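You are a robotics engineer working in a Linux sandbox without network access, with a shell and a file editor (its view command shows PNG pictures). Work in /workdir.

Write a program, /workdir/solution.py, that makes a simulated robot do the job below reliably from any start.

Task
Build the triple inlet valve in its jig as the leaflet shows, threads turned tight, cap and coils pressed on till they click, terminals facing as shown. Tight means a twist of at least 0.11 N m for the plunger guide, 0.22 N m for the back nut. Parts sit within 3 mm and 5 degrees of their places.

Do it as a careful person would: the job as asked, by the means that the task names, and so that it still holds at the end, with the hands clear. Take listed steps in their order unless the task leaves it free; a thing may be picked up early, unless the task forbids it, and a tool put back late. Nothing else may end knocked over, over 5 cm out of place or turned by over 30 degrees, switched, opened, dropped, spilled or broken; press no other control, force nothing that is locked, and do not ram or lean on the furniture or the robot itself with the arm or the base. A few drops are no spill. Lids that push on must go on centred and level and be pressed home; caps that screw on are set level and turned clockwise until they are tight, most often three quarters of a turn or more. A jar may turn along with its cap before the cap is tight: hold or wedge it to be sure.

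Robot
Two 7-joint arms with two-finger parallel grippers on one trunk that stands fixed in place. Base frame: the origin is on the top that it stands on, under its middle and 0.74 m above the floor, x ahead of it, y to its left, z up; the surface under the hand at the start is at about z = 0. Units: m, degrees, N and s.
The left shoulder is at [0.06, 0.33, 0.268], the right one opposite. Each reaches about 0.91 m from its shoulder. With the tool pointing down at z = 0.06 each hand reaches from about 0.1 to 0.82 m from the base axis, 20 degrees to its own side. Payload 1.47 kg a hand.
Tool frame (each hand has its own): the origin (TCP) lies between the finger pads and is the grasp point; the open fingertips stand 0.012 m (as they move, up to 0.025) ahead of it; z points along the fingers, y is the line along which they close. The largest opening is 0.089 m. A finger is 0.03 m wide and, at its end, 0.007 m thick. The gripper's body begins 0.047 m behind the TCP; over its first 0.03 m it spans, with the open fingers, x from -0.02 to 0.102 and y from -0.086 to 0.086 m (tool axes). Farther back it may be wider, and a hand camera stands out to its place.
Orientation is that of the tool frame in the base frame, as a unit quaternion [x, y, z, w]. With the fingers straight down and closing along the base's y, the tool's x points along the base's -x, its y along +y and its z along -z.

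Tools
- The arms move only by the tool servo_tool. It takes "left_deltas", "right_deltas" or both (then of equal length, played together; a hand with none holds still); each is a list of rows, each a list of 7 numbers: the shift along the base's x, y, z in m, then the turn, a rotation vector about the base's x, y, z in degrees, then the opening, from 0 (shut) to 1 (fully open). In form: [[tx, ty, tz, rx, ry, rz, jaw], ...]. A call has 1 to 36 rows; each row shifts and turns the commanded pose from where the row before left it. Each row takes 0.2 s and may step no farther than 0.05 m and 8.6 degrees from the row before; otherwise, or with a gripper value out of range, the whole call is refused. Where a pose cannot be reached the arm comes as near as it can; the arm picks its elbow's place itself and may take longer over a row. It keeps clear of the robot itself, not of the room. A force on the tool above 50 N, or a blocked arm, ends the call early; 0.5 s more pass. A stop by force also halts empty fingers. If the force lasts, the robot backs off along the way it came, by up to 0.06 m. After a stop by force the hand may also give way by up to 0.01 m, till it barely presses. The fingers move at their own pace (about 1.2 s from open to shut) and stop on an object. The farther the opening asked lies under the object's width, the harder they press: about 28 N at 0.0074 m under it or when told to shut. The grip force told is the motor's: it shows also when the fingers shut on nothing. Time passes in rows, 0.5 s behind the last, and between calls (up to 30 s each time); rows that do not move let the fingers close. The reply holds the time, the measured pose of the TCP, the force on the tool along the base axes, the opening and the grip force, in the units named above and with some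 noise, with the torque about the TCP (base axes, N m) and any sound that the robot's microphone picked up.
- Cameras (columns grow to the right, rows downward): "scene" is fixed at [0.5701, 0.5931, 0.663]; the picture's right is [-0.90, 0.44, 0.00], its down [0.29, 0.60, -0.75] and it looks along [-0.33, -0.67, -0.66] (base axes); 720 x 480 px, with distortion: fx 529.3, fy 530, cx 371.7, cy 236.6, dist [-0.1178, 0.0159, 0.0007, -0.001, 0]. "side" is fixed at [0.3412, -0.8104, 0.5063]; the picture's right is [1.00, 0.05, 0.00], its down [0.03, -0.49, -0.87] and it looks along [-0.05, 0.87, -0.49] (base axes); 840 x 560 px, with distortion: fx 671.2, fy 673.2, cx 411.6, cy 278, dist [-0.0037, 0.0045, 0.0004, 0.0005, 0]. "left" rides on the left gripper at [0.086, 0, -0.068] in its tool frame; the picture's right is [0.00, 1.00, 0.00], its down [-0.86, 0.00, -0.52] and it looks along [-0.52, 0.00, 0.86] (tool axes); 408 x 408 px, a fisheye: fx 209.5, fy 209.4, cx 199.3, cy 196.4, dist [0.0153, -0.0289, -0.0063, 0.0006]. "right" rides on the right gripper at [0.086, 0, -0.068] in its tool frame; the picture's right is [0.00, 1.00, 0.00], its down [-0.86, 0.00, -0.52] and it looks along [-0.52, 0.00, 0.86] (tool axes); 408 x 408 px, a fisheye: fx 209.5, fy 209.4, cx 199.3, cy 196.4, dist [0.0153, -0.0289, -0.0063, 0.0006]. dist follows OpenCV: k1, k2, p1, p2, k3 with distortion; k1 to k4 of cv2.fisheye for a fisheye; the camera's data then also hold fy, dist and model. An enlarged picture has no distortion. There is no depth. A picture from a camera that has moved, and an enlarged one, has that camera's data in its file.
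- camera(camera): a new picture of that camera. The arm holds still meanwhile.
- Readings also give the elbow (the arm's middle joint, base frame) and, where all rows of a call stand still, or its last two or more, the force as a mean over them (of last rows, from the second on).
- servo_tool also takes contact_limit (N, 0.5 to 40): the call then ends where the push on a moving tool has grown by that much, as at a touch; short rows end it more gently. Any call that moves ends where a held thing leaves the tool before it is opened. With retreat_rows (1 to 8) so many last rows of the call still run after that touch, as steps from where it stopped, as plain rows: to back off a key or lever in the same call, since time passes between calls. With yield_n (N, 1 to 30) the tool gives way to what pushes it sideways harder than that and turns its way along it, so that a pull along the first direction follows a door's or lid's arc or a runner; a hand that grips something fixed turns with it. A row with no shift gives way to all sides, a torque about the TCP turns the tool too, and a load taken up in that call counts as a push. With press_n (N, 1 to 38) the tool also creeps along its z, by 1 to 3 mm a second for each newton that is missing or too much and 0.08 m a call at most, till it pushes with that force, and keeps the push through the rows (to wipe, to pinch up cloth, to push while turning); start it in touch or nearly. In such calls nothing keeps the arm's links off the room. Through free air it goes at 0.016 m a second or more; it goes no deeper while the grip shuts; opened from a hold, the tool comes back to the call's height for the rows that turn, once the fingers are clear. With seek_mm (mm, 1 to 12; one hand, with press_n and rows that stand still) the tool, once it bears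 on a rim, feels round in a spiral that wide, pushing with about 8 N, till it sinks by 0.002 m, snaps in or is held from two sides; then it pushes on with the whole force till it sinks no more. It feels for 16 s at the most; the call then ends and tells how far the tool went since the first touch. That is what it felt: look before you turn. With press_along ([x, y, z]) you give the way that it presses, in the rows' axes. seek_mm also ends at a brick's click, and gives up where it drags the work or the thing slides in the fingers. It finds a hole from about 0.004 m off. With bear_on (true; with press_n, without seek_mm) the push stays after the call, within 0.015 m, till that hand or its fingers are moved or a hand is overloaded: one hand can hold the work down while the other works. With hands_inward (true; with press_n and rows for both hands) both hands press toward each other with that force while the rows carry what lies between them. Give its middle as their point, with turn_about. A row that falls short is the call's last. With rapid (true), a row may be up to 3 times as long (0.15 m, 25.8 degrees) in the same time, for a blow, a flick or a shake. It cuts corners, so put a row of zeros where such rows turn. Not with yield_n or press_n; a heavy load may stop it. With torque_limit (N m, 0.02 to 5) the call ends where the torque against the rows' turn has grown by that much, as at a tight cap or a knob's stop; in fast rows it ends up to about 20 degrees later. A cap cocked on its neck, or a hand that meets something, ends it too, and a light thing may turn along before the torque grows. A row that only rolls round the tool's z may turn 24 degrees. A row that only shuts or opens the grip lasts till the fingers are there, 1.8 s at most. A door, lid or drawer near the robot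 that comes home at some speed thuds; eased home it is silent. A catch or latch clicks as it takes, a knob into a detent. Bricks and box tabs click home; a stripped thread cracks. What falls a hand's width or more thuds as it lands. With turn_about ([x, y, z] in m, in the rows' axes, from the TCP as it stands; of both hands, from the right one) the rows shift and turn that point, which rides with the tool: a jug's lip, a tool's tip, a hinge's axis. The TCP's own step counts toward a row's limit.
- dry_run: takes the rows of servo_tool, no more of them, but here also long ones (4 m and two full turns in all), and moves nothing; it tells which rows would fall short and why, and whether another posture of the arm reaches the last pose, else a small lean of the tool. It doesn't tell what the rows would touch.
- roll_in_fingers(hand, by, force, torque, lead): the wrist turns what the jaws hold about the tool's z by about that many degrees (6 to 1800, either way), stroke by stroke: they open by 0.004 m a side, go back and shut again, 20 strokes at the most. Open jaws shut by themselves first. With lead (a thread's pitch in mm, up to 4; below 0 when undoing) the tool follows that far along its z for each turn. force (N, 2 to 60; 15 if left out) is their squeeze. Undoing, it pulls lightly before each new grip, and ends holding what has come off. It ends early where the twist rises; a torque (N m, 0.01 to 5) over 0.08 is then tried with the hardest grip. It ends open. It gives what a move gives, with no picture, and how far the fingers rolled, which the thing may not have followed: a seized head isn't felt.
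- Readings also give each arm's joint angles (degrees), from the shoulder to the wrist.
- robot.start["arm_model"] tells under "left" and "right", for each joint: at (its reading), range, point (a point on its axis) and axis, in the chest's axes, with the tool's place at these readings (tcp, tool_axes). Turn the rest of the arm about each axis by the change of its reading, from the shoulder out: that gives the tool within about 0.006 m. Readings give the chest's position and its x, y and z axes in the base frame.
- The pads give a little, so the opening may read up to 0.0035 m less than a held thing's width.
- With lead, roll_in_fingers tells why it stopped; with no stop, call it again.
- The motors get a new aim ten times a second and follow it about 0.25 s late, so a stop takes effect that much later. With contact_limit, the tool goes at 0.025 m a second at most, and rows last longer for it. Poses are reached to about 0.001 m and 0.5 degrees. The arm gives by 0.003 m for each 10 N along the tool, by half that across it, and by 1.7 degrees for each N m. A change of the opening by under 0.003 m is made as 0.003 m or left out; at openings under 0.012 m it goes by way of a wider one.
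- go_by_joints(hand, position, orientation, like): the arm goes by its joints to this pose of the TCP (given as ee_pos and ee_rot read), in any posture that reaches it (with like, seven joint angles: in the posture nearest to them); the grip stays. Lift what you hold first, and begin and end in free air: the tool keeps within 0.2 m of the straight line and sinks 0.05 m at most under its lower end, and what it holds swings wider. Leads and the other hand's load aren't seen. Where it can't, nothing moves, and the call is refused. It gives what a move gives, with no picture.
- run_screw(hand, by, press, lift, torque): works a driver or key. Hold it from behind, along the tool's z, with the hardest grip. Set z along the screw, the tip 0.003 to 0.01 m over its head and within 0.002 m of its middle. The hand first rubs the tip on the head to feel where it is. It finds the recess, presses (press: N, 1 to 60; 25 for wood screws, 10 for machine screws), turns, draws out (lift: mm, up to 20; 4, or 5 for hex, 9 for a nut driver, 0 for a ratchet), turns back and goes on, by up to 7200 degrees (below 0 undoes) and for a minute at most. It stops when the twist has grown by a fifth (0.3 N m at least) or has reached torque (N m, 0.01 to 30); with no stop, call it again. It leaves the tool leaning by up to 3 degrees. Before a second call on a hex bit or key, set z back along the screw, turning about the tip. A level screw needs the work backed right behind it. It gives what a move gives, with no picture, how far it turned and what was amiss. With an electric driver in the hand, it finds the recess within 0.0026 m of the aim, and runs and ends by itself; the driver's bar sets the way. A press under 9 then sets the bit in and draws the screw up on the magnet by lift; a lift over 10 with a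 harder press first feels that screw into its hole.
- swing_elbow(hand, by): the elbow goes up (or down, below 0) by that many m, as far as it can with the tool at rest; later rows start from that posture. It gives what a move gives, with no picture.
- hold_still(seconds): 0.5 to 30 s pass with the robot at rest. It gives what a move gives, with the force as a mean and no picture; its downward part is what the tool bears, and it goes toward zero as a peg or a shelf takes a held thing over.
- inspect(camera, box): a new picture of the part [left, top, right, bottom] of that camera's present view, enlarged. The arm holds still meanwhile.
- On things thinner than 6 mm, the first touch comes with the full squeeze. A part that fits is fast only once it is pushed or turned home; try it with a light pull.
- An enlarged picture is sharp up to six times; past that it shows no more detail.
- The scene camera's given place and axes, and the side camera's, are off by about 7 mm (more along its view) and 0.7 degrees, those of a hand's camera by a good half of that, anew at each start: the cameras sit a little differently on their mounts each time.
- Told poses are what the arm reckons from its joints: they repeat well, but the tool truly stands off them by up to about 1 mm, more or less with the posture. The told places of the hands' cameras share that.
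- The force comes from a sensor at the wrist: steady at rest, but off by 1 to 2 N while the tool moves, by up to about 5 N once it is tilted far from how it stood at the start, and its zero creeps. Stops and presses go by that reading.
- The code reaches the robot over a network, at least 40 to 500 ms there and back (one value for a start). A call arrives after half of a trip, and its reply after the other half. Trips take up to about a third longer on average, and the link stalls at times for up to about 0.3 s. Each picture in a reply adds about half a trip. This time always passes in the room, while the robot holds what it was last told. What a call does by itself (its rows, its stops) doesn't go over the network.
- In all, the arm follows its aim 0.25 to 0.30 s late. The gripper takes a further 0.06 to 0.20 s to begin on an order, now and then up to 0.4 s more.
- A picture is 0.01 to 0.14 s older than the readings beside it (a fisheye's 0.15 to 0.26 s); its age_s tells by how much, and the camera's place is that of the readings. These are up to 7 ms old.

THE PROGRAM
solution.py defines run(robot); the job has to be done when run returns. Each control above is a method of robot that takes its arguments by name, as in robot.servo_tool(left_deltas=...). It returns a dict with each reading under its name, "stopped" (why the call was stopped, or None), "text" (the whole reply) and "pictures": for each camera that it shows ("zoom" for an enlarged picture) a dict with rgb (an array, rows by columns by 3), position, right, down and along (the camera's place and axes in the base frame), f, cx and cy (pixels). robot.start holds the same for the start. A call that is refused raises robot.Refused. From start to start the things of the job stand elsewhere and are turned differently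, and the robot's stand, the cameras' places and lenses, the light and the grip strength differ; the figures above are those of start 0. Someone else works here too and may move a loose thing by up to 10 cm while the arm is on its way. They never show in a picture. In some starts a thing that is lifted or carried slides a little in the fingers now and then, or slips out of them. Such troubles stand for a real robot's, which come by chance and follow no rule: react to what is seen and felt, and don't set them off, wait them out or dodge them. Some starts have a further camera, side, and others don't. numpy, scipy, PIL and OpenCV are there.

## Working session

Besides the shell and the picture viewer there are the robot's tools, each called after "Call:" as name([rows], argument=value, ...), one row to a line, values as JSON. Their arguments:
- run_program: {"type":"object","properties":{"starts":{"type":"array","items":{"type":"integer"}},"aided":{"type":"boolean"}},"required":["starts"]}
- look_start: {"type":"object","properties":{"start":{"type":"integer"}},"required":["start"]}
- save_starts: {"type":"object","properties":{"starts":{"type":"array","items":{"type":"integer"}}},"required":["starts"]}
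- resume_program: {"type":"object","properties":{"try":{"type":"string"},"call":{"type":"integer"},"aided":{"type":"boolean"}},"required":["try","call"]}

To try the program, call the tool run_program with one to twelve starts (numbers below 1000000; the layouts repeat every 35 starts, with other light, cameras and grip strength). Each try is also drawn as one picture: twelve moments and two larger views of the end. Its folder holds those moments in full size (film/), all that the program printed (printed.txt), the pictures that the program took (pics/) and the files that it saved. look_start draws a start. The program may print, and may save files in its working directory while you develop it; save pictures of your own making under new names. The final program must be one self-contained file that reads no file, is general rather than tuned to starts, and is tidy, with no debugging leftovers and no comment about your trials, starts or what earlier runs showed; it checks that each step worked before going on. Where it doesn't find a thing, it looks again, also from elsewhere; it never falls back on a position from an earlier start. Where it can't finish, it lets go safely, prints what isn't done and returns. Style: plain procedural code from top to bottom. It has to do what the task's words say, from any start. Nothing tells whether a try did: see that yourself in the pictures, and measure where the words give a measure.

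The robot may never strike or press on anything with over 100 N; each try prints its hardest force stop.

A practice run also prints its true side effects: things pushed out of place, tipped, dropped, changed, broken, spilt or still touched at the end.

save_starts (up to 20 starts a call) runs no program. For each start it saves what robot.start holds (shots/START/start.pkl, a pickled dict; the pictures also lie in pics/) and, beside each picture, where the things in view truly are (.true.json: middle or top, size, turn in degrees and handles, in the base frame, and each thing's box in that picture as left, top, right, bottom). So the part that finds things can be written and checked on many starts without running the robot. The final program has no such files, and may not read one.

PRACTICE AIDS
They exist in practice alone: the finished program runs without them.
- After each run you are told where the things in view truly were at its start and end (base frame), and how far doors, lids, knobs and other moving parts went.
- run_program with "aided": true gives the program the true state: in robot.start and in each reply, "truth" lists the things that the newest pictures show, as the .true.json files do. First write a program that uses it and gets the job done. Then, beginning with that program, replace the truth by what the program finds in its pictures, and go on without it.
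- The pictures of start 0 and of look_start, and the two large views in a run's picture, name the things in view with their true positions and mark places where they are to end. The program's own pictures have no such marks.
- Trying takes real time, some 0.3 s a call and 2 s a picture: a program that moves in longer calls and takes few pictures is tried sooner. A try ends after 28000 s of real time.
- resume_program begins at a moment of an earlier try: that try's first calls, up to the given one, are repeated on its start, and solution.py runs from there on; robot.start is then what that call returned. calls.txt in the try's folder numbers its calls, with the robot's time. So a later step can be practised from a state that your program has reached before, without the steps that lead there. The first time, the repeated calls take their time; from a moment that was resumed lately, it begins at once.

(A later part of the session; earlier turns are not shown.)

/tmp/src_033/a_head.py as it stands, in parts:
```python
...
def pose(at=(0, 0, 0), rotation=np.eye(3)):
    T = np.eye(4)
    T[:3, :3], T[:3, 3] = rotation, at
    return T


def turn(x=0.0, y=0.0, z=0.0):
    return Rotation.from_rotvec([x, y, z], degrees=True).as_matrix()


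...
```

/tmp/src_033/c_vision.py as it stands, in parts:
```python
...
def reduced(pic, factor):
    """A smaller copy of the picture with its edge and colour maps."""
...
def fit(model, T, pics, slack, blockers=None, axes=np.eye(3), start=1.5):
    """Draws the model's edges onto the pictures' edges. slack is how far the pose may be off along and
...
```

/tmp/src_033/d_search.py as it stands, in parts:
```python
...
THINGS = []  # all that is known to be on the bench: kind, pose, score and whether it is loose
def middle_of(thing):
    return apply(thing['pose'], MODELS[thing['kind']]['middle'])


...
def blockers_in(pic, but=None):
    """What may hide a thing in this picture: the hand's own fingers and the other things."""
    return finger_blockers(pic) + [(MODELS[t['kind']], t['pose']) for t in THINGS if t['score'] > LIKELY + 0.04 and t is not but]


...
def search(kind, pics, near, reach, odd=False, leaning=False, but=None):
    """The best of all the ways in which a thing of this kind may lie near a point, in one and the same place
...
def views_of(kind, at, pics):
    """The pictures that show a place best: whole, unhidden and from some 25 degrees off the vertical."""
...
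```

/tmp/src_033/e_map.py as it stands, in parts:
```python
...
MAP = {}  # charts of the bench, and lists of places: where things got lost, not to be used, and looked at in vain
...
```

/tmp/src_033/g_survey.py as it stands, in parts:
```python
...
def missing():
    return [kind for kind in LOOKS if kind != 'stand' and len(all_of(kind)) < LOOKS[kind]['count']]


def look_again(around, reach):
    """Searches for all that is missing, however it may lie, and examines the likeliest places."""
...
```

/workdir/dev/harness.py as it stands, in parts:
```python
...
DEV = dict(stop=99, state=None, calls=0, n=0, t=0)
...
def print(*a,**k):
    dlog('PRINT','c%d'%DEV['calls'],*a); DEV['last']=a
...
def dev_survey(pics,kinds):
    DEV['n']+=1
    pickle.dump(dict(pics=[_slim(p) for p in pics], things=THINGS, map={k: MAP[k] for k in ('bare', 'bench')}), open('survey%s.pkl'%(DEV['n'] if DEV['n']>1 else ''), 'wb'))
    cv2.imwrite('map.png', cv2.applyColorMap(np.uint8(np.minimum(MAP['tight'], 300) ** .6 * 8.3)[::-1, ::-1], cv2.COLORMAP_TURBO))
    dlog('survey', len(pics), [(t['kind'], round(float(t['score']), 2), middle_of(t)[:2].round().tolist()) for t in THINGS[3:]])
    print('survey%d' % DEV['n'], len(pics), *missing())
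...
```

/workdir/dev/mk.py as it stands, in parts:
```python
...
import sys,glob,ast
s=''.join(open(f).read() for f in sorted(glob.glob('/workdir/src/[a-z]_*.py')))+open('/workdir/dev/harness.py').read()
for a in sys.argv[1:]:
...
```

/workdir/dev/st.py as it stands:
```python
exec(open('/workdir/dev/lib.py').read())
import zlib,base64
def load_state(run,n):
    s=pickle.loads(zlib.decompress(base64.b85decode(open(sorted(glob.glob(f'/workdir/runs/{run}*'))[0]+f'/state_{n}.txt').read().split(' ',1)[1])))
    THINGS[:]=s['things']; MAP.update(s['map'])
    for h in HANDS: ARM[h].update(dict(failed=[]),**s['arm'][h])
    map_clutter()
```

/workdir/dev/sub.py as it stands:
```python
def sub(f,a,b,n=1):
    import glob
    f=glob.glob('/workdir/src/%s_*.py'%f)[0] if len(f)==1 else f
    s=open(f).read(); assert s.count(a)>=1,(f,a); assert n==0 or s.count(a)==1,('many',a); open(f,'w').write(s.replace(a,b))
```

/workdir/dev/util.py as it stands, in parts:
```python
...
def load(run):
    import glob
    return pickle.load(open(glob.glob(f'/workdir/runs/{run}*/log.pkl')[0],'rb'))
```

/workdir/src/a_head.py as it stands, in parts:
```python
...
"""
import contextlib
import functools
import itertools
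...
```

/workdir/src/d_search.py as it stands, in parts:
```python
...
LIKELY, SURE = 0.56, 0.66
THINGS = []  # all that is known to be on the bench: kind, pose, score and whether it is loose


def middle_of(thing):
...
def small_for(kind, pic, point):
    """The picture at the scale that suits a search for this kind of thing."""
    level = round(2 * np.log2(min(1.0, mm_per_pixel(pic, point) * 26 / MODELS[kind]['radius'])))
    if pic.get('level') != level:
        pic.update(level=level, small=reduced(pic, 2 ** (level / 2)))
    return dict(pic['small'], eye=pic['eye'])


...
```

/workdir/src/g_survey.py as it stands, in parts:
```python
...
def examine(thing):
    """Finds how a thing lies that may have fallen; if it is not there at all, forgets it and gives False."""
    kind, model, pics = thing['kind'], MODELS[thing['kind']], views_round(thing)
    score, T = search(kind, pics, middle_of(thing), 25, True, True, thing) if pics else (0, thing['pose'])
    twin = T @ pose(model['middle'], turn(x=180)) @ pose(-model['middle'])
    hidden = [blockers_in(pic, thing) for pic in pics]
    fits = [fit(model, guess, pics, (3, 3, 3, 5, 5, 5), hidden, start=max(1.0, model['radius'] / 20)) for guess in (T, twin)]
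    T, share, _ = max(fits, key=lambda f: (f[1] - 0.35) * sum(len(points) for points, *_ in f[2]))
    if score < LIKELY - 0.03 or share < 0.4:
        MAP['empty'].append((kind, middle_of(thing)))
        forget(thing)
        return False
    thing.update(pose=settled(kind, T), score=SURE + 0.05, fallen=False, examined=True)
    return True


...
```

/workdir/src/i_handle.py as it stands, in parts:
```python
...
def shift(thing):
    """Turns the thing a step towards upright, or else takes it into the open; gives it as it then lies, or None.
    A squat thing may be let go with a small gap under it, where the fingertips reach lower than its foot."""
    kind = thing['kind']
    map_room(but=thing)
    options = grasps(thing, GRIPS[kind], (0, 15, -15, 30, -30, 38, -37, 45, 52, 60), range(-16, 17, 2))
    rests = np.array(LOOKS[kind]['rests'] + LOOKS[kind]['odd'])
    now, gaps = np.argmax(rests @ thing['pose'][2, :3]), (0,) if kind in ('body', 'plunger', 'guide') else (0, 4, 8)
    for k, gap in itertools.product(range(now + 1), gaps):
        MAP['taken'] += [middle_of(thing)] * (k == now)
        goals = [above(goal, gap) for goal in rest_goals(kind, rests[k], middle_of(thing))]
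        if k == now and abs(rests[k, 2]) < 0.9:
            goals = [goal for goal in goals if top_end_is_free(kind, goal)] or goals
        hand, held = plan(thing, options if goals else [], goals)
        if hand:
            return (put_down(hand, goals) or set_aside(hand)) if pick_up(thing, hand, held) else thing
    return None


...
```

```bash
cd /workdir; cat > /tmp/ed20.py <<'E'
exec(open('/workdir/dev/sub.py').read())
sub('i',"""        MAP['taken'] += [middle_of(thing)] * (k == now)
""","""        if k == now:
            MAP['taken'].append(middle_of(thing))
""")
E
python3 /tmp/ed20.py; grep -n '\] \* (\|\] \* [a-z]' src/*.py | cut -c1-170; cat src/c_vision.py | sed -n 1,110p
```

```text
src/b_shapes.py:66:    faces = unit(np.c_[-sides[:, 1], sides[:, 0] * (-1 if solid['colour'] == AIR else 1)])
src/b_shapes.py:69:        return np.c_[zr[1] * np.cos(angles), zr[1] * np.sin(angles), np.full(len(angles), zr[0])]
src/b_shapes.py:110:            cv2.fillPoly(section.view(np.uint8), [np.int32(s['outline'][:, ::-1] * zoom)], 1)
src/b_shapes.py:137:    met = colour_at(model, starts[..., None, :] + t[..., None] * directions[:, None])
src/c_vision.py:67:    size = max(16, int(pic['rgb'].shape[1] * min(factor, 1)))
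src/c_vision.py:71:    return dict(eye=pic['eye'], f=pic['f'] * factor, centre=(pic['centre'] + 0.5) * factor - 0.5, rgb=rgb,
src/c_vision.py:93:    outward = unit(model['n1'][k] * front1[k, None] + model['n2'][k] * front2[k, None])
src/c_vision.py:150:    line = pixels[:, None] + offsets[:, None] * normals[:, None]
src/c_vision.py:193:                matches.append((points, now + gap[:, None] * normals, normals, weight))
src/e_map.py:92:    return (z - np.maximum(MAP[chart][cells], BOOM[chart][cells] * (z > UNDER_BOOM))).min()
src/f_arm.py:67:            rows += [[*map(float, shift / count / 1000), *map(float, spin / count), ARM[hand]['jaw'] / FULL_OPENING]] * count
src/f_arm.py:73:    return [[0.0] * 6 + [ARM[hand]['jaw'] / FULL_OPENING]] * count
src/f_arm.py:129:    out = min((T[:3, 3] * (1, 1, 0) - (*post, 0) for post in POSTS), key=norm)
src/f_arm.py:181:    for bearing in SIDE_OF[hand] * np.array([45, 70, 95, 20, 0, -20]):
src/f_arm.py:193:    for bearing in SIDE_OF[hand] * np.array([0, -25, 25, -50, 50]):
src/f_arm.py:195:        crowded = MAP['clutter'][::CELL, ::CELL][norm(GROUND - spot[:3, 3] * (1, 1, 0), axis=-1) < 260].max() > 180
src/f_arm.py:221:    radius = lens['f'] * angle * (1 + sum(k * angle ** (2 * n + 2) for n, k in enumerate(lens['dist'])))
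src/f_arm.py:222:    size = np.clip(lens['f'] * np.arctan(half / norm(q)), 30, 150)
src/g_survey.py:11:        seen &= norm(cells[:, :2] + along[:, None] * sight - post, axis=1) > 55
src/z_run.py:36:        look_again(MAP['lost'][-1] * (1, 1, 0), 170)

# ---------------------------------------------------------------- finding a shape in pictures

MAT_HUE = np.array([-0.25, -0.16])


def project(pic, points):
    q = apply(inverse(pic['eye']), points)
    return q[..., :2] / np.maximum(q[..., 2:], 1.0) * pic['f'] + pic['centre']


def rays(pic, pixels):
    q = (np.asarray(pixels, float) - pic['centre']) / pic['f']
    return unit(np.concatenate([q, np.ones(q.shape[:-1] + (1,))], -1) @ pic['eye'][:3, :3].T)


def on_level(pic, pixels, height):
    d, eye = rays(pic, pixels), pic['eye'][:3, 3]
    return eye + d * (height - eye[2]) / np.minimum(d[..., 2:], -1e-3)


def in_frame(pic, pixels, margin=2):
    return ((pixels >= margin) & (pixels <= np.array(pic['rgb'].shape[1::-1]) - 1 - margin)).all(-1)


def mm_per_pixel(pic, point):
    return max(apply(inverse(pic['eye']), point)[2], 1.0) / pic['f']


def colour_maps(rgb):
    """How well each pixel suits each colour, judged against the mat; the map of AIR is the mat itself."""
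    smooth = cv2.GaussianBlur(rgb.astype(np.float32), (0, 0), 0.8) + 4
    hue = np.log(smooth[..., [0, 2]] / smooth[..., 1:2])
    mat_hue, mat_level = MAT_HUE, 105.0
    for reach in (0.12, 0.08):
        near = norm(hue - mat_hue, axis=-1) < reach
        if near.mean() > 0.05:
            mat_hue, mat_level = np.median(hue[near], 0), np.median(smooth[..., 1][near])
    a, b = np.moveaxis(hue - mat_hue, -1, 0)
    level = smooth[..., 1] / mat_level

    def over(value, start, full):
        return np.clip((value - start) / (full - start), 0, 1)

    mat = over(np.hypot(a, b), 0.15, 0.08) * over(level, 0.25, 0.4)
    plain = (1 - mat) * over(np.hypot(a - 0.25, b - 0.12), 0.35, 0.22)
    maps = {AIR: mat, DARK: (1 - 0.4 * mat) * over(level, 0.85, 0.55) * over(np.hypot(a - 0.2, b - 0.1), 0.5, 0.3),
            GREY: plain * over(level, 0.3, 0.5), LIGHT: plain * over(level, 0.45, 0.8),
            RED: over(a, 0.6, 0.9), GREEN: over(a + b, -0.25, -0.5) * over(a, -0.1, -0.25),
            BLUE: over(b, 0.35, 0.6) * over(a, 0.3, 0.1), BRASS: over(a - b, 0.25, 0.45) * over(a, 0.9, 0.6) * over(b, 0.05, -0.1),
            METAL: over(norm(np.log(smooth / (cv2.medianBlur(rgb, 41) + 4.0)), axis=-1), 0.08, 0.3),
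            PAPER: plain * over(level, 1.0, 1.2)}
    return np.array([maps[c] for c in range(len(maps))], np.float32)


def edge_maps(rgb):
    """How clear an edge each pixel shows, for each of eight directions of its normal."""
    smooth = cv2.GaussianBlur(np.log(rgb.astype(np.float32) + 25), (0, 0), 0.7)
    gx, gy = cv2.Sobel(smooth, cv2.CV_32F, 1, 0) / 8, cv2.Sobel(smooth, cv2.CV_32F, 0, 1) / 8
    xx, yy, xy = (gx * gx).sum(-1), (gy * gy).sum(-1), (gx * gy).sum(-1)
    strength, angle = np.tanh(np.sqrt(xx + yy) / 0.08), 0.5 * np.arctan2(2 * xy, xx - yy)
    return np.array([strength * np.cos(angle - k * np.pi / 8) ** 8 for k in range(8)], np.float32)


def reduced(pic, factor):
    """A smaller copy of the picture with its edge and colour maps."""
    size = max(16, int(pic['rgb'].shape[1] * min(factor, 1)))
    factor = size / pic['rgb'].shape[1]
    rgb = cv2.resize(pic['rgb'], None, fx=factor, fy=factor, interpolation=cv2.INTER_AREA)
    maps = np.uint8(255 * np.concatenate([edge_maps(rgb), colour_maps(rgb)]))
    return dict(eye=pic['eye'], f=pic['f'] * factor, centre=(pic['centre'] + 0.5) * factor - 0.5, rgb=rgb,
                maps=np.pad(maps, ((0, 0), (1, 1), (1, 1))))


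def unblocked(points, eye, blockers):
    free = np.ones(len(points), bool)
    for model, T in blockers:
        back = inverse(T)
        starts, goal = apply(back, points), apply(back, eye)
        way = unit(goal - starts)
        near = norm(np.cross(model['middle'] - starts, way), axis=1) < model['radius']
        free[near] &= cast(model, starts[near] + way[near], way[near]) == AIR
    return free


def seen_edges(model, T, pic, blockers=(), most=2000):
    """The model's edge points that the picture can show: in the model's frame, as pixels, and their normals."""
    eye = apply(inverse(T), pic['eye'][:3, 3])
    way = unit(eye - model['points'])
    front1, front2 = (way * model['n1']).sum(1) > 0, (way * model['n2']).sum(1) > 0
    k = np.flatnonzero((front1 != front2) | (model['crease'] & front1))
    k = k[np.linspace(0, len(k) - 1, min(len(k), most)).astype(int)]
    outward = unit(model['n1'][k] * front1[k, None] + model['n2'][k] * front2[k, None])
    outside = model['points'][k] + (outward + 1.5 * way[k]) * model['cell']
    k = k[cast(model, outside, way[k]) == AIR]
    k = k[unblocked(apply(T, model['points'][k]), pic['eye'][:3, 3], blockers)]
    pixels = project(pic, apply(T, model['points'][k]))
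    along = unit(project(pic, apply(T, model['points'][k] + 0.1 * unit(np.cross(model['n1'][k], model['n2'][k])))) - pixels)
    return model['points'][k], pixels, along[:, ::-1] * [-1, 1]


def seen_colours(model, T, pic, blockers=()):
    """Pixels on and just around the model, and the colour that each should show."""
    box = project(pic, apply(T, model['rough']))
    low, high = box.min(0), box.max(0)
    step = np.sqrt((high - low).prod() / 300)
    pixels = np.stack(np.meshgrid(*[np.arange(a - 1.5 * step, b + 2 * step, step) for a, b in zip(low, high)]), -1)
    way = rays(pic, pixels.reshape(-1, 2))
    eye = pic['eye'][:3, 3]
    colours = cast(model, apply(inverse(T), eye), way @ T[:3, :3]).reshape(pixels.shape[:2])
```

```bash
cd /workdir; cat src/e_map.py; cat dev/lib.py
```

```text
# ---------------------------------------------------------------- room for the hand

SHOULDER = dict(left=np.array([60.0, 330.0]), right=np.array([60.0, -330.0]))
POSTS = (*SHOULDER.values(), np.array([-30.0, 0.0]))
TRAVEL_HEIGHT, HOVER, CLEAR = 330.0, 55.0, 10.0
MAP = {}  # charts of the bench, and lists of places: where things got lost, not to be used, and looked at in vain


def note_ground(pics):
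    """Notes where these pictures show bare mat and where paper, and takes the mat's outline for the bench's."""
    for pic in pics:
        mat, seen = from_above(pic, AIR, 0)
        MAP['bare'] = MAP.get('bare', False) | (mat > 0.5)
        if pic['tool'] is not None:
            MAP['views'] = MAP.get('views', 0.01) + seen
            MAP['bright'] = MAP.get('bright', 0) + from_above(pic, PAPER, 0)[0]
    labels = ndimage.label(cv2.erode(cv2.morphologyEx(np.uint8(MAP['bare']), cv2.MORPH_CLOSE, disc(2)), disc(12)))[0]
    inside = np.argwhere((labels > 0) & (np.bincount(labels.ravel())[labels] > 1500))
    corners = np.vstack([inside, np.transpose(map_cells(MAP['robot'])) // CELL])[:, ::-1]
    MAP['bench'] = cv2.fillConvexPoly(np.zeros(labels.shape, np.uint8), cv2.convexHull(np.int32(corners)), 1) > 0


def map_clutter():
    """Gives a height to all ground that is neither bare mat nor a known thing: bins with their jutting rims,
    the sloping leaflet, the walls."""
    heights = np.zeros(GROUND.shape[:2], np.float32)
    for jig in all_of('jig'):
        known = MAP['known'] = MAP.get('known', False) | (cv2.dilate(heights_of(THINGS), disc(8))[::CELL, ::CELL] > 0)
        near_robot = (GROUND[..., 0] < 60) & (abs(GROUND[..., 1]) < 450)
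        taken = cv2.morphologyEx(np.uint8(~(MAP['bare'] | known | near_robot)), cv2.MORPH_OPEN, disc(2))
        depth = ndimage.distance_transform_edt(cv2.morphologyEx(taken, cv2.MORPH_CLOSE, disc(3))) * CELL
        labels, count = ndimage.label(depth > 0)
        heights = np.clip(3.5 * ndimage.maximum(depth, labels, np.arange(count + 1)), 35, 160)[labels]
        solid = np.float32(depth > 0)
        paper = (cv2.blur(solid * np.float32(MAP['bright'] / MAP['views']), (81, 81)) > 0.25 * cv2.blur(solid, (81, 81))) & (heights > 100)
        ahead = cv2.line(np.zeros((141, 141), np.float32), (70, 70), np.int32(70.5 - 70 * jig['pose'][1::-1, 0]), 1)
        slope = 2.4 * CELL * 70 * cv2.filter2D(solid * paper, -1, ahead / ahead.sum())
        rims = cv2.dilate(np.float32(heights * solid * (heights > 100) * ~paper), disc(13))
        heights = np.maximum(solid * np.minimum(np.maximum(heights * ~paper, 20 + slope), 290), rims)
    heights[~MAP['bench']] = 1000
    MAP['clutter'] = np.float32(np.kron(heights, np.ones((CELL, CELL))))
    map_room()


def charts(heights):
    """A height map as it is, a little wider for the fingers, and generous for the rest of the hand."""
    return dict(exact=heights, tight=cv2.dilate(heights, disc(2)), loose=cv2.dilate(cv2.dilate(heights, disc(2)), disc(6)))


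BOOM, UNDER_BOOM = charts(heights_of([dict(kind='boom', pose=pose())])), 82.0


def map_room(but=None):
    """Height maps of all that stands about but the mast's boom, which the fingers can reach under."""
    MAP.update(charts(np.maximum(MAP['clutter'], heights_of([t for t in THINGS if t is not but and t['kind'] != 'boom']))))


def tip_ahead(width):
    """How far the fingertips stand ahead of the TCP; they swing back as they open."""
    return np.sqrt(55 ** 2 - (width / 2 - 9) ** 2) - 29.8


def box_points(xs, ys, zs, step):
    axes = [np.linspace(a, b, int(abs(b - a) / step) + 2) for a, b in (xs, ys, zs)]
    points = np.stack(np.meshgrid(*axes, indexing='ij'), -1)
    shell = np.ones(points.shape[:3], bool)
    shell[1:-1, 1:-1, 1:-1] = False
    return points[shell]


HAND_BODY = np.vstack([box_points(*box, 11) for box in (
    ((-26, 26), (-52, 52), (-70, -47)), ((-38, 38), (-52, 52), (-150, -70)), ((-58, -33), (-17, 17), (-118, -80)),
    ((72, 108), (-18, 18), (-97, -63)), ((37, 90), (-8, 8), (-125, -90)), ((-42, 42), (-42, 42), (-300, -150)))])


@functools.lru_cache(200)
def hand_points(width, opening=None):
    """Points of the fingers, as they close from an opening to a width, and of the rest of the hand."""
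    inner, outer, tip = width / 2, (opening or width) / 2, tip_ahead(width)
    finger = np.vstack([box_points((-13.5, 13.5), (inner, outer + 7), (tip - 3, tip), 3),
                        box_points((-15.5, 15.5), (inner, outer + 7), (tip - 41, tip - 2.5), 3.5),
                        box_points((-9, 9), (outer + 7, outer + 13.5), (tip - 45, tip - 8), 4)])
    knuckle = np.vstack([box_points((-14, 14), (outer, outer + 20 + 12 * k), (tip - 53 - 11 * k, tip - 42 - 11 * k), 11)
                         for k in range(3)])
    return np.vstack([finger, finger * [1, -1, 1]]), np.vstack([knuckle, knuckle * [1, -1, 1], HAND_BODY])


def gap_under(T, points, chart):
    points = apply(T, points)
    cells, z = map_cells(points), points[:, 2]
    return (z - np.maximum(MAP[chart][cells], BOOM[chart][cells] * (z > UNDER_BOOM))).min()


def meets_boom(T, points, chart):
    points = apply(T, points)
    return ((points[:, 2] > UNDER_BOOM + 4 * (chart == 'exact')) & (points[:, 2] < BOOM[chart][map_cells(points)])).any()


def above(T, height=HOVER):
    return shifted(T, height * UP)


def hover_over(T, width):
    """The pose that the hand comes from and goes back to: a little up, then back along the fingers as far as is free."""
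    (fingers, rest), hover = hand_points(width), T
    least = min(gap_under(T, rest, 'loose'), 8)
    for farther in (above(T, CLEAR) @ pose((0, 0, -back)) for back in np.linspace(0, HOVER - CLEAR, 10)):
        if meets_boom(farther, fingers, 'tight') or gap_under(farther, rest, 'loose') < least:
            break
        hover = farther
    return hover


def spare_room(T, shape):
    """How much lower the hand could go; under 0, how much higher it would have to be."""
    return min(gap_under(T, shape[0], 'tight') - 1.2, gap_under(T, shape[1], 'loose') - 8)


def has_room(T, shape):
    return spare_room(T, shape) > 0


def down(heading, lean=0.0):
    """The tool's rotation with its camera towards heading; a positive lean raises the camera's side."""
    return turn(z=heading) @ turn(x=180) @ turn(y=lean)


def stance(hand, T):
    """A tool pose as the wrist's bearing and distance from the shoulder, the TCP's height, twist and lean."""
    out = apply(T, (0, 0, -240))[:2] - SHOULDER[hand]
    bearing = np.degrees(np.arctan2(out[1], out[0]))
    twist = wrap(np.degrees(np.arctan2(T[1, 1], T[0, 1])) + 90 - bearing)
    return np.array([bearing, norm(out), T[2, 3], twist, np.degrees(np.arctan2(T[2, 0], -T[2, 2]))])


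def from_stance(hand, values):
    bearing, distance, height, twist, lean = values
    R = down(bearing + twist, lean)
    return pose(np.r_[SHOULDER[hand] + distance * turn(z=bearing)[:2, 0] + 240 * R[:2, 2], height], R)


def column_gap(T):
    """Roughly how much nearer to an arm's column the robot would let the gripper come."""
    out = min((T[:2, 3] - column for column in SHOULDER.values()), key=norm)
    return norm(out) - 95 - 42 * (unit(out) @ T[:2, 1]) ** 4


def comfortable(hand, T):
    """Whether a pose suits the arm. Fingers that point too far outward would fold the wrist backwards."""
    bearing, distance, _, twist, _ = stance(hand, T)
    return (abs(bearing) < 150 and 175 < distance < 740 and abs(twist) < 163 and turn(z=bearing)[:, 0] @ T[:3, 2] < 0.15 + distance / 1300
            and column_gap(T) > -8 and stance(other(hand), T)[1] > 135)


def route(hand, start, goal, points, wound=0.0):
    """Waypoints that swing round the shoulder, lifted to clear whatever lies below; None if walled in.
    wound is the twist that the wrist's own joint tells at the start."""
    a, b = stance(hand, start), stance(hand, goal)
    if min(abs(a[3]), abs(wound)) > 110:
        a[3] = wound + wrap(a[3] - wound)
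    length = max(np.radians(abs(b[0] - a[0])) * max(a[1], b[1]), norm(goal[:2, 3] - start[:2, 3]),
                 2.5 * abs(b[3] + b[0] - a[3] - a[0]), 3.5 * abs(b[4] - a[4]))
    if length < 4:
        return [goal]
    count = int(length / 20) + 2
    way = [start] + [from_stance(hand, a + (b - a) * k / count) for k in range(1, count)] + [goal]
    heights = np.array([T[2, 3] + max(0.0, min(22, length) - gap_under(T, points, 'loose' if length > 12 else 'tight'))
                        for T in way])
    heights = ndimage.maximum_filter1d(heights, 3)
    heights = np.max([h - 20 * abs(np.arange(count + 1) - k) for k, h in enumerate(heights)], 0)
    way = [shifted(T, UP * (h - T[2, 3])) for T, h in zip(way, heights)]
    climbs = [shifted(T, UP * rise) for T, h in ((start, heights[0]), (goal, heights[-1])) for rise in np.arange(15, h - T[2, 3], 15)]
    if heights.max() > max(start[2, 3], goal[2, 3], TRAVEL_HEIGHT) + 1 or any(meets_boom(T, points, 'exact') for T in way + climbs):
        return None
    return way + [goal]

import sys,glob,pickle,time; sys.path.insert(0,'/workdir/dev')
from util import tile,load
for _f in sorted(glob.glob('/workdir/src/[a-z]_*.py')): exec(compile(open(_f).read(),_f,'exec'))
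def topic(z,c=None):
    A=np.column_stack([z['right'],z['down'],z['along']]).astype(float); u,_,vt=np.linalg.svd(A); E=pose(np.array(z['position'])*1000,u@vt)
    if c is not None: E=E@pose(c[:3]*1000,turn(*np.degrees(c[3:])))
    return dict(rgb=z['rgb'],eye=E,f=z['f'],centre=np.array([z['cx'],z['cy']]))
def overlay(pic,items,s=2,gamma=0.7,crop=None):
    im=cv2.resize((255*(pic['rgb']/255.)**gamma).astype(np.uint8),None,fx=s,fy=s,interpolation=cv2.INTER_CUBIC); allp=[]
    for it in items:
        model,T=it[:2]; model=MODELS[model] if isinstance(model,str) else model
        _,px,_=seen_edges(model,T,pic,it[2] if len(it)>2 else ()); allp.append(px)
        for p in px:
            if abs(p).max()<5000: cv2.circle(im,tuple(np.int32(np.round(((p+.5)*s-.5)*8))),6,(255,0,255),-1,cv2.LINE_AA,3)
    if crop and allp:
        p=np.vstack(allp)*s; c=(p.min(0)+p.max(0))/2; h=int((p.max(0)-p.min(0)).max()/2*crop)+4
        im=cv2.getRectSubPix(im,(2*h,2*h),tuple(map(float,c)))
    return im
```

```bash
cd /workdir; cat > /tmp/ed21.py <<'E'
exec(open('/workdir/dev/sub.py').read())
sub('a',"import contextlib\n","import collections\nimport contextlib\n")
sub('d',"""    if pic.get('level') != level:
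        pic.update(level=level, small=reduced(pic, 2 ** (level / 2)))
    return dict(pic['small'], eye=pic['eye'])
""","""    small = next((small for rgb, its_level, small in RECENT if rgb is pic['rgb'] and its_level == level), None)
    if small is None:
        small = reduced(pic, 2 ** (level / 2))
        RECENT.append((pic['rgb'], level, small))
    return dict(small, eye=pic['eye'])
""")
sub('d',"""THINGS = []  # all that is known to be on the bench: kind, pose, score and whether it is loose
""","""THINGS = []  # all that is known to be on the bench: kind, pose, score and whether it is loose
RECENT = collections.deque(maxlen=10)  # the newest reduced pictures
""")
sub('/workdir/dev/harness.py',"""if DEV['n']>1 else ''), 'wb'))""","""if DEV['n']>1 else ''), 'wb'), protocol=5)""")
E
python3 /tmp/ed21.py; time python3 /tmp/mem.py | tr '\n' ' '
```

```text
py ['11128', '11128', '3376'] libs ['92480', '92480', '43436'] src ['173416', '165080', '112960'] {'jig': 2, 'stand': 1, 'body': 4, 'bracket': 1, 'nut': 0, 'limiter': 0, 'filter': 0, 'cap': 1, 'diaphragm': 0, 'plunger': 0, 'guide': 2, 'coil': 1, 'column': 3, 'mast': 5, 'boom': 1, 'finger': 2} 106 (408, 408, 3) 52.964384 pics ['215832', '215832', '163712'] ground ['301964', '295716', '241360'] clutter ['349272', '349272', '292668'] 40.500024 25.92 12.96 body ['351448', '351448', '293344'] stand ['351536', '351536', '293432'] bracket ['351568', '351568', '293464'] coil ['351656', '351656', '293552'] cap ['371324', '371324', '313220'] limiter ['381912', '381912', '323808'] nut ['390604', '390604', '332500'] guide ['390624', '354056', '295888'] filter ['390624', '385164', '326996'] diaphragm ['393768', '393768', '335600'] plunger ['394244', '394244', '336076'] 97.077344 
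real	0m29.531s
user	0m40.105s
sys	0m0.572s
```

```bash
cd /workdir; cat > /tmp/ed22.py <<'E'
exec(open('/workdir/dev/sub.py').read())
sub('g',"""    score, T = search(kind, pics, middle_of(thing), 25, True, True, thing) if pics else (0, thing['pose'])
    twin = T @ pose(model['middle'], turn(x=180)) @ pose(-model['middle'])
    hidden = [blockers_in(pic, thing) for pic in pics]
    fits = [fit(model, guess, pics, (3, 3, 3, 5, 5, 5), hidden, start=max(1.0, model['radius'] / 20)) for guess in (T, twin)]
    T, share, _ = max(fits, key=lambda f: (f[1] - 0.35) * sum(len(points) for points, *_ in f[2]))
""","""    score, share, hidden = 0, 0, [blockers_in(pic, thing) for pic in pics]
    if pics:
        score, T = search(kind, pics, middle_of(thing), 25, True, True, thing)
        twin = T @ pose(model['middle'], turn(x=180)) @ pose(-model['middle'])
        fits = [fit(model, guess, pics, (3, 3, 3, 5, 5, 5), hidden, start=max(1.0, model['radius'] / 20)) for guess in (T, twin)]
        T, share, _ = max(fits, key=lambda f: (f[1] - 0.35) * sum(len(points) for points, *_ in f[2]))
""")
E
python3 /tmp/ed22.py; ls runs/032_start22/*.pkl runs/032_start7/*.pkl runs/032_start20/*.pkl| grep surv; cat > /tmp/la.py <<'E'
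exec(open('/workdir/dev/st.py').read())
run,n,sv=sys.argv[1:4]
load_state(run,int(n))
D=pickle.load(open(f'/workdir/runs/{run}/survey{sv}.pkl','rb')); THINGS[:]=D['things']; pics=D['pics']
print('missing',missing(),MAP['lost'])
survey=lambda a,r: pics
views_round=lambda t: views_of(t['kind'],middle_of(t),[p for p in pics if 'small' in p['suits']])
_e=examine
def examine(t):
    m=middle_of(t).round(); s=t['score']; t0=time.time(); r=_e(t); print('EXAM',t['kind'],m,round(s,2),r,middle_of(t).round(),t['pose'][2,:3].round(2),'%.0fs'%(time.time()-t0),flush=True); return r
look_again(np.array([300.,0,0]),170)
print('missing',missing())
E
(timeout 250 python3 /tmp/la.py 032_start22 1 2 & timeout 250 python3 /tmp/la.py 032_start20 8 2; wait)
```

```text
runs/032_start20/survey.pkl
runs/032_start20/survey2.pkl
runs/032_start20/survey3.pkl
runs/032_start20/survey4.pkl
runs/032_start20/survey5.pkl
runs/032_start22/survey.pkl
runs/032_start22/survey2.pkl
runs/032_start22/survey3.pkl
runs/032_start22/survey4.pkl
runs/032_start22/survey5.pkl
runs/032_start7/survey.pkl
runs/032_start7/survey2.pkl
runs/032_start7/survey3.pkl
missing [] []
missing []
missing [] []
missing []
```

```bash
cd /workdir; grep -h -E "survey[0-9]" runs/032_start22/log.txt runs/032_start2/log.txt | tr '\n' ';' ; echo; (timeout 250 python3 /tmp/la.py 032_start22 1 4 & timeout 250 python3 /tmp/la.py 032_start2 0 2; wait)
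```

```text
missing ['bracket'] []
EXAM bracket [402. -56.  10.] 0.68 True [403. -56.  10.] [ 0. -0. -1.] 11s
missing []
missing ['body'] [array([307.2, -79.4, 128.1])]
EXAM body [276. -86.  41.] 0.64 True [274. -85.  36.] [-0.56 -0.74  0.38] 10s
missing []
```

Call:
run_program(starts=[2,3,4,5,6,10,15,17], aided=true)

```text
start 2: the program ran to its end; ended at 1282 s after 814 calls; force stops 0; side effects: none; picture: runs/034_start2/film.png
truly, at the start (base frame, m): triple valve body middle [0.242, -0.094, 0.031], turned 67.0 degrees; valve diaphragm middle [0.327, 0.115, 0.007], turned -44.0 degrees; valve plunger middle [0.146, 0.238, 0.015], turned 4.0 degrees; valve diaphragm middle [0.272, 0.037, 0.007], turned 24.0 degrees; valve plunger middle [0.206, 0.005, 0.015], turned -63.0 degrees; valve diaphragm middle [0.131, 0.115, 0.007], turned -42.0 degrees; valve plunger middle [0.34, 0.234, 0.015], turned 72.0 degrees; valve bracket middle [0.308, -0.258, 0.005], turned -145.0 degrees; flow limiter middle [0.431, -0.39, 0.006], turned -71.0 degrees; basket filter middle [0.169, -0.336, 0.012], turned 124.0 degrees; plunger guide middle [0.168, 0.177, 0.015], turned 129.0 degrees; valve coil middle [0.347, -0.348, 0.013], turned -13.0 degrees; plunger guide middle [0.266, 0.33, 0.015], turned -173.0 degrees; valve coil middle [0.187, -0.276, 0.013], turned -51.0 degrees; plunger guide middle [0.422, 0.171, 0.015], turned 148.0 degrees; valve coil middle [0.135, -0.202, 0.013], turned 137.0 degrees
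truly, at the end (base frame, m): triple valve body middle [0.382, -0.05, 0.039], turned -90.0 degrees; valve diaphragm middle [0.327, 0.115, 0.007], turned -44.0 degrees; valve plunger middle [0.146, 0.238, 0.015], turned 4.0 degrees; valve diaphragm middle [0.272, 0.037, 0.007], turned 24.0 degrees; valve plunger middle [0.206, 0.005, 0.015], turned -63.0 degrees; valve diaphragm middle [0.131, 0.115, 0.007], turned -42.0 degrees; valve plunger middle [0.34, 0.234, 0.015], turned 72.0 degrees; valve bracket middle [0.41, -0.051, 0.05], turned -90.0 degrees; flow limiter middle [0.41, -0.05, 0.05], turned -16.0 degrees; basket filter middle [0.162, -0.413, 0.012], turned 133.0 degrees; plunger guide middle [0.168, 0.177, 0.015], turned 129.0 degrees; valve coil middle [0.347, -0.348, 0.013], turned -13.0 degrees; plunger guide middle [0.266, 0.33, 0.015], turned -173.0 degrees; valve coil middle [0.187, -0.276, 0.013], turned -51.0 degrees; plunger guide middle [0.422, 0.171, 0.015], turned 148.0 degrees; valve coil middle [0.135, -0.202, 0.013], turned 137.0 degrees
CRASH   File "solution.py", line 1870, in survey     if DEV['whole']>3: raise RuntimeError('ABORT surveys')                        ^^^^^^^^^^^^^^^^^^^^^^^^^^^^^^^^^^^ RuntimeError: ABORT surveys

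start 3: the program ran to its end; ended at 3171 s after 1729 calls; force stops 0; side effects: none; picture: runs/034_start3/film.png
truly, at the start (base frame, m): triple valve body middle [0.18, 0.022, 0.031], turned -92.0 degrees; valve diaphragm middle [0.412, 0.168, 0.007], turned -161.0 degrees; valve plunger middle [0.182, 0.262, 0.015], turned 169.0 degrees; valve diaphragm middle [0.191, 0.122, 0.007], turned -111.0 degrees; valve plunger middle [0.036, 0.217, 0.015], turned -123.0 degrees; valve diaphragm middle [0.25, 0.027, 0.007], turned 95.0 degrees; valve plunger middle [0.307, 0.158, 0.015], turned 108.0 degrees; valve bracket middle [0.322, -0.196, 0.005], turned -83.0 degrees; flow limiter middle [0.203, -0.088, 0.006], turned -152.0 degrees; basket filter middle [0.277, -0.29, 0.012], turned 126.0 degrees; plunger guide middle [0.061, 0.083, 0.015], turned 97.0 degrees; valve coil middle [0.071, -0.095, 0.013], turned -175.0 degrees; plunger guide middle [0.122, 0.183, 0.015], turned -131.0 degrees; valve coil middle [0.003, -0.238, 0.013], turned 113.0 degrees; plunger guide middle [0.298, 0.263, 0.015], turned 146.0 degrees; valve coil middle [0.346, -0.361, 0.013], turned 29.0 degrees
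truly, at the end (base frame, m): triple valve body middle [0.332, 0.0, 0.039], turned -89.0 degrees; valve diaphragm middle [0.304, 0.05, 0.051], turned -175.0 degrees; valve plunger middle [0.305, -0.05, 0.065], turned 153.0 degrees; valve diaphragm middle [0.305, 0.0, 0.051], turned -129.0 degrees; valve plunger middle [0.305, 0.0, 0.065], turned -124.0 degrees; valve diaphragm middle [0.305, -0.05, 0.051], turned 108.0 degrees; valve plunger middle [0.307, 0.158, 0.015], turned 108.0 degrees; valve bracket middle [0.36, 0.001, 0.05], turned -89.0 degrees; flow limiter middle [0.36, 0.0, 0.05], turned -169.0 degrees; basket filter middle [0.36, 0.001, 0.067], turned 154.0 degrees; plunger guide middle [0.306, -0.05, 0.066], turned 52.0 degrees; valve coil middle [0.071, -0.095, 0.013], turned -175.0 degrees; plunger guide middle [0.122, 0.183, 0.015], turned -131.0 degrees; valve coil middle [0.003, -0.238, 0.013], turned 113.0 degrees; plunger guide middle [0.305, 0.0, 0.066], turned -68.0 degrees; valve coil middle [0.346, -0.361, 0.013], turned 29.0 degrees
CRASH   File "solution.py", line 1870, in survey     if DEV['whole']>3: raise RuntimeError('ABORT surveys')                        ^^^^^^^^^^^^^^^^^^^^^^^^^^^^^^^^^^^ RuntimeError: ABORT surveys

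start 4: the program ran to its end; ended at 1940 s after 1054 calls; force stops 0; side effects: none; picture: runs/034_start4/film.png
truly, at the start (base frame, m): triple valve body middle [0.208, 0.217, 0.031], turned -102.0 degrees; valve diaphragm middle [0.35, 0.295, 0.007], turned 152.0 degrees; valve plunger middle [0.149, 0.438, 0.015], turned -61.0 degrees; valve diaphragm middle [0.298, 0.511, 0.007], turned -18.0 degrees; valve plunger middle [0.495, 0.219, 0.015], turned 59.0 degrees; valve diaphragm middle [0.549, 0.37, 0.007], turned -143.0 degrees; valve plunger middle [0.336, 0.512, 0.015], turned 152.0 degrees; valve bracket middle [0.363, -0.123, 0.005], turned -134.0 degrees; flow limiter middle [0.284, 0.05, 0.006], turned 45.0 degrees; basket filter middle [0.21, -0.024, 0.012], turned 99.0 degrees; plunger guide middle [0.343, 0.43, 0.015], turned -63.0 degrees; valve coil middle [0.351, -0.029, 0.013], turned -15.0 degrees; plunger guide middle [0.317, 0.561, 0.015], turned 24.0 degrees; valve coil middle [0.43, -0.022, 0.013], turned -59.0 degrees; plunger guide middle [0.128, 0.034, 0.015], turned 59.0 degrees; valve coil middle [0.097, -0.159, 0.013], turned -116.0 degrees
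truly, at the end (base frame, m): triple valve body middle [0.382, 0.149, 0.039], turned -90.0 degrees; valve diaphragm middle [0.355, 0.099, 0.051], turned 136.0 degrees; valve plunger middle [0.355, 0.149, 0.065], turned 18.0 degrees; valve diaphragm middle [0.355, 0.199, 0.051], turned -79.0 degrees; valve plunger middle [0.355, 0.099, 0.065], turned -30.0 degrees; valve diaphragm middle [0.355, 0.149, 0.051], turned 170.0 degrees; valve plunger middle [0.355, 0.2, 0.065], turned 108.0 degrees; valve bracket middle [0.41, 0.15, 0.05], turned -90.0 degrees; flow limiter middle [0.41, 0.149, 0.05], turned 79.0 degrees; basket filter middle [0.41, 0.149, 0.067], turned 135.0 degrees; plunger guide middle [0.355, 0.149, 0.066], turned 84.0 degrees; valve coil middle [0.348, 0.099, 0.073], turned -90.0 degrees; plunger guide middle [0.355, 0.199, 0.066], turned 111.0 degrees; valve coil middle [0.348, 0.149, 0.073], turned -90.0 degrees; plunger guide middle [0.355, 0.099, 0.066], turned 146.0 degrees; valve coil middle [0.348, 0.199, 0.073], turned -90.0 degrees
The valve is built.

start 5: the program ran to its end; ended at 2355 s after 1216 calls; force stops 0; side effects: none; picture: runs/034_start5/film.png
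truly, at the start (base frame, m): triple valve body middle [0.192, -0.04, 0.031], turned 139.0 degrees; valve diaphragm middle [0.397, 0.112, 0.007], turned -41.0 degrees; valve plunger middle [0.423, 0.252, 0.015], turned -40.0 degrees; valve diaphragm middle [0.35, 0.289, 0.007], turned 151.0 degrees; valve plunger middle [0.158, 0.125, 0.015], turned 168.0 degrees; valve diaphragm middle [0.22, 0.141, 0.007], turned 104.0 degrees; valve plunger middle [0.237, 0.059, 0.015], turned 80.0 degrees; valve bracket middle [0.393, -0.21, 0.005], turned -167.0 degrees; flow limiter middle [0.412, -0.312, 0.006], turned 2.0 degrees; basket filter middle [0.373, -0.388, 0.012], turned -133.0 degrees; plunger guide middle [0.462, 0.182, 0.015], turned -60.0 degrees; valve coil middle [0.502, -0.362, 0.013], turned 120.0 degrees; plunger guide middle [0.075, 0.023, 0.015], turned -86.0 degrees; valve coil middle [0.2, -0.417, 0.013], turned -147.0 degrees; plunger guide middle [0.058, 0.159, 0.015], turned -81.0 degrees; valve coil middle [0.272, -0.173, 0.013], turned -148.0 degrees
truly, at the end (base frame, m): triple valve body middle [0.382, -0.05, 0.039], turned -90.0 degrees; valve diaphragm middle [0.355, -0.1, 0.051], turned -84.0 degrees; valve plunger middle [0.355, 0.0, 0.065], turned -56.0 degrees; valve diaphragm middle [0.355, 0.0, 0.051], turned 66.0 degrees; valve plunger middle [0.355, -0.05, 0.065], turned 138.0 degrees; valve diaphragm middle [0.355, -0.05, 0.051], turned 74.0 degrees; valve plunger middle [0.355, -0.1, 0.065], turned 50.0 degrees; valve bracket middle [0.41, -0.05, 0.05], turned -90.0 degrees; flow limiter middle [0.41, -0.05, 0.05], turned 34.0 degrees; basket filter middle [0.41, -0.05, 0.067], turned -91.0 degrees; plunger guide middle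 [0.354, -0.1, 0.066], turned 80.0 degrees; valve coil middle [0.348, -0.05, 0.073], turned -90.0 degrees; plunger guide middle [0.355, -0.05, 0.066], turned 74.0 degrees; valve coil middle [0.348, 0.0, 0.073], turned -90.0 degrees; plunger guide middle [0.355, 0.0, 0.066], turned 42.0 degrees; valve coil middle [0.348, -0.1, 0.073], turned -90.0 degrees
The valve is built.

start 6: the program ran to its end; ended at 2056 s after 1282 calls; force stops 0; side effects: none; picture: runs/034_start6/film.png
truly, at the start (base frame, m): triple valve body middle [0.19, -0.155, 0.031], turned 87.0 degrees; valve diaphragm middle [0.119, 0.051, 0.007], turned 109.0 degrees; valve plunger middle [0.483, 0.171, 0.015], turned 39.0 degrees; valve diaphragm middle [0.324, 0.201, 0.007], turned -139.0 degrees; valve plunger middle [0.35, 0.266, 0.015], turned -151.0 degrees; valve diaphragm middle [0.17, 0.223, 0.007], turned -1.0 degrees; valve plunger middle [0.413, 0.236, 0.015], turned -124.0 degrees; valve bracket middle [0.514, -0.511, 0.005], turned -130.0 degrees; flow limiter middle [0.192, -0.321, 0.006], turned 147.0 degrees; basket filter middle [0.245, -0.334, 0.012], turned -116.0 degrees; plunger guide middle [0.431, 0.041, 0.015], turned -159.0 degrees; valve coil middle [0.121, -0.471, 0.013], turned -152.0 degrees; plunger guide middle [0.358, 0.012, 0.015], turned 75.0 degrees; valve coil middle [0.431, -0.324, 0.013], turned -4.0 degrees; plunger guide middle [0.114, -0.007, 0.015], turned 10.0 degrees; valve coil middle [0.351, -0.378, 0.013], turned 11.0 degrees
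truly, at the end (base frame, m): triple valve body middle [0.382, -0.149, 0.039], turned -90.0 degrees; valve plunger middle [0.355, -0.2, 0.065], turned 171.0 degrees; valve diaphragm middle [0.355, -0.149, 0.051], turned -165.0 degrees; valve plunger middle [0.355, -0.099, 0.065], turned 162.0 degrees; valve diaphragm middle [0.355, -0.099, 0.051], turned -19.0 degrees; valve plunger middle [0.355, -0.149, 0.065], turned -121.0 degrees; valve bracket middle [0.41, -0.149, 0.05], turned -90.0 degrees; flow limiter middle [0.41, -0.149, 0.05], turned -44.0 degrees; basket filter middle [0.409, -0.149, 0.067], turned -98.0 degrees; plunger guide middle [0.355, -0.149, 0.066], turned 61.0 degrees; valve coil middle [0.348, -0.099, 0.073], turned -90.0 degrees; plunger guide middle [0.355, -0.199, 0.066], turned 16.0 degrees; valve coil middle [0.348, -0.199, 0.073], turned -90.0 degrees; plunger guide middle [0.355, -0.099, 0.066], turned 18.0 degrees; valve coil middle [0.348, -0.15, 0.073], turned -89.0 degrees; back nut middle [0.41, -0.15, 0.058], turned -145.0 degrees
The valve is built.

start 10: the program ran to its end; ended at 1809 s after 1071 calls; force stops 0; side effects: none; picture: runs/034_start10/film.png
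truly, at the start (base frame, m): triple valve body middle [0.216, 0.003, 0.031], turned 82.0 degrees; valve diaphragm middle [0.358, 0.205, 0.007], turned 86.0 degrees; valve plunger middle [0.236, 0.227, 0.015], turned -26.0 degrees; valve diaphragm middle [0.312, 0.177, 0.007], turned 126.0 degrees; valve plunger middle [0.287, 0.052, 0.015], turned 72.0 degrees; valve diaphragm middle [0.177, -0.129, 0.007], turned 45.0 degrees; valve plunger middle [0.523, 0.25, 0.015], turned -25.0 degrees; valve bracket middle [0.254, -0.253, 0.005], turned 165.0 degrees; flow limiter middle [0.116, -0.126, 0.006], turned -153.0 degrees; basket filter middle [0.22, -0.132, 0.012], turned 132.0 degrees; plunger guide middle [0.177, 0.195, 0.015], turned -28.0 degrees; valve coil middle [0.119, 0.031, 0.013], turned 3.0 degrees; plunger guide middle [0.44, 0.198, 0.015], turned 106.0 degrees; valve coil middle [0.055, -0.224, 0.013], turned -106.0 degrees; plunger guide middle [0.351, 0.343, 0.015], turned 65.0 degrees; valve coil middle [0.364, -0.109, 0.013], turned 37.0 degrees
truly, at the end (base frame, m): triple valve body middle [0.382, 0.049, 0.039], turned -90.0 degrees; valve diaphragm middle [0.355, 0.049, 0.051], turned 73.0 degrees; valve plunger middle [0.356, 0.049, 0.065], turned -42.0 degrees; valve diaphragm middle [0.355, -0.001, 0.051], turned 126.0 degrees; valve plunger middle [0.355, -0.001, 0.065], turned 67.0 degrees; valve diaphragm middle [0.355, 0.1, 0.051], turned 89.0 degrees; valve plunger middle [0.355, 0.099, 0.065], turned -55.0 degrees; valve bracket middle [0.41, 0.049, 0.05], turned 91.0 degrees; flow limiter middle [0.41, 0.049, 0.05], turned -107.0 degrees; basket filter middle [0.41, 0.049, 0.067], turned -174.0 degrees; plunger guide middle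 [0.355, 0.049, 0.066], turned -43.0 degrees; valve coil middle [0.348, 0.049, 0.073], turned -91.0 degrees; plunger guide middle [0.355, -0.001, 0.066], turned 99.0 degrees; valve coil middle [0.349, 0.099, 0.073], turned -89.0 degrees; plunger guide middle [0.355, 0.099, 0.066], turned 96.0 degrees; valve coil middle [0.348, -0.001, 0.073], turned -90.0 degrees
The valve is built.

start 15: the program ran to its end; ended at 2646 s after 1395 calls; force stops 0; side effects: none; picture: runs/034_start15/film.png
truly, at the start (base frame, m): triple valve body middle [0.232, -0.111, 0.031], turned 101.0 degrees; valve diaphragm middle [0.194, 0.292, 0.007], turned -82.0 degrees; valve plunger middle [0.28, 0.115, 0.015], turned -97.0 degrees; valve diaphragm middle [0.277, 0.083, 0.007], turned -70.0 degrees; valve plunger middle [0.468, 0.141, 0.015], turned 133.0 degrees; valve diaphragm middle [0.22, 0.205, 0.007], turned -112.0 degrees; valve plunger middle [0.249, 0.326, 0.015], turned -128.0 degrees; valve bracket middle [0.29, -0.267, 0.005], turned -106.0 degrees; flow limiter middle [0.355, -0.174, 0.006], turned 1.0 degrees; basket filter middle [0.176, 0.008, 0.012], turned -45.0 degrees; plunger guide middle [0.467, 0.289, 0.015], turned 13.0 degrees; valve coil middle [0.002, -0.149, 0.013], turned 150.0 degrees; plunger guide middle [0.422, 0.428, 0.015], turned -176.0 degrees; valve coil middle [0.108, 0.005, 0.013], turned 13.0 degrees; plunger guide middle [0.207, 0.374, 0.015], turned -91.0 degrees; valve coil middle [0.449, -0.189, 0.013], turned -48.0 degrees
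truly, at the end (base frame, m): triple valve body middle [0.382, 0.049, 0.039], turned -90.0 degrees; valve diaphragm middle [0.355, 0.099, 0.051], turned -145.0 degrees; valve plunger middle [0.355, -0.001, 0.065], turned -79.0 degrees; valve diaphragm middle [0.355, -0.001, 0.051], turned -67.0 degrees; valve plunger middle [0.355, 0.049, 0.065], turned 150.0 degrees; valve diaphragm middle [0.355, 0.049, 0.051], turned -126.0 degrees; valve plunger middle [0.355, 0.099, 0.065], turned -145.0 degrees; valve bracket middle [0.409, 0.049, 0.05], turned -91.0 degrees; flow limiter middle [0.41, 0.05, 0.05], turned -8.0 degrees; basket filter middle [0.41, 0.05, 0.067], turned -12.0 degrees; plunger guide middle [0.355, -0.001, 0.066], turned 76.0 degrees; valve coil middle [0.348, 0.099, 0.073], turned -89.0 degrees; plunger guide middle [0.355, 0.049, 0.066], turned 73.0 degrees; valve coil middle [0.348, -0.001, 0.073], turned -90.0 degrees; plunger guide middle [0.355, 0.099, 0.066], turned 157.0 degrees; valve coil middle [0.348, 0.049, 0.073], turned -90.0 degrees
The valve is built.

start 17: the program ran to its end; ended at 2165 s after 1286 calls; force stops 0; side effects: wv coil0 is still touched; picture: runs/034_start17/film.png
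truly, at the start (base frame, m): triple valve body middle [0.46, 0.068, 0.031], turned -116.0 degrees; valve diaphragm middle [0.266, 0.124, 0.007], turned 5.0 degrees; valve plunger middle [0.395, 0.285, 0.015], turned 105.0 degrees; valve diaphragm middle [0.35, 0.338, 0.007], turned 81.0 degrees; valve plunger middle [0.493, 0.183, 0.015], turned -52.0 degrees; valve diaphragm middle [0.545, 0.134, 0.007], turned 70.0 degrees; valve plunger middle [0.328, -0.142, 0.015], turned 168.0 degrees; valve bracket middle [-0.016, 0.117, 0.005], turned -5.0 degrees; flow limiter middle [0.225, -0.205, 0.006], turned -154.0 degrees; basket filter middle [0.285, -0.271, 0.012], turned -141.0 degrees; plunger guide middle [0.609, 0.21, 0.015], turned 31.0 degrees; valve coil middle [0.157, -0.349, 0.013], turned 135.0 degrees; plunger guide middle [0.103, 0.179, 0.015], turned 141.0 degrees; valve coil middle [0.023, -0.101, 0.013], turned -144.0 degrees; plunger guide middle [0.436, 0.351, 0.015], turned 59.0 degrees; valve coil middle [-0.087, -0.14, 0.013], turned -10.0 degrees
truly, at the end (base frame, m): triple valve body middle [0.305, -0.022, 0.039], turned -135.0 degrees; valve diaphragm middle [0.25, -0.038, 0.051], turned -7.0 degrees; valve plunger middle [0.322, 0.033, 0.065], turned 61.0 degrees; valve diaphragm middle [0.322, 0.033, 0.051], turned 21.0 degrees; valve plunger middle [0.287, -0.003, 0.065], turned -81.0 degrees; valve diaphragm middle [0.286, -0.003, 0.051], turned 90.0 degrees; valve plunger middle [0.251, -0.038, 0.065], turned 157.0 degrees; valve bracket middle [0.325, -0.041, 0.05], turned -136.0 degrees; flow limiter middle [0.326, -0.042, 0.05], turned -136.0 degrees; basket filter middle [0.326, -0.042, 0.067], turned -114.0 degrees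; plunger guide middle [0.321, 0.032, 0.066], turned 25.0 degrees; valve coil middle [0.345, 0.254, 0.062], turned 49.0 degrees; plunger guide middle [0.251, -0.038, 0.066], turned 10.0 degrees; valve coil middle [0.246, -0.034, 0.073], turned -135.0 degrees; plunger guide middle [0.286, -0.003, 0.066], turned 37.0 degrees; valve coil middle [-0.087, -0.14, 0.013], turned -10.0 degrees
Not done: coil, coil.
```

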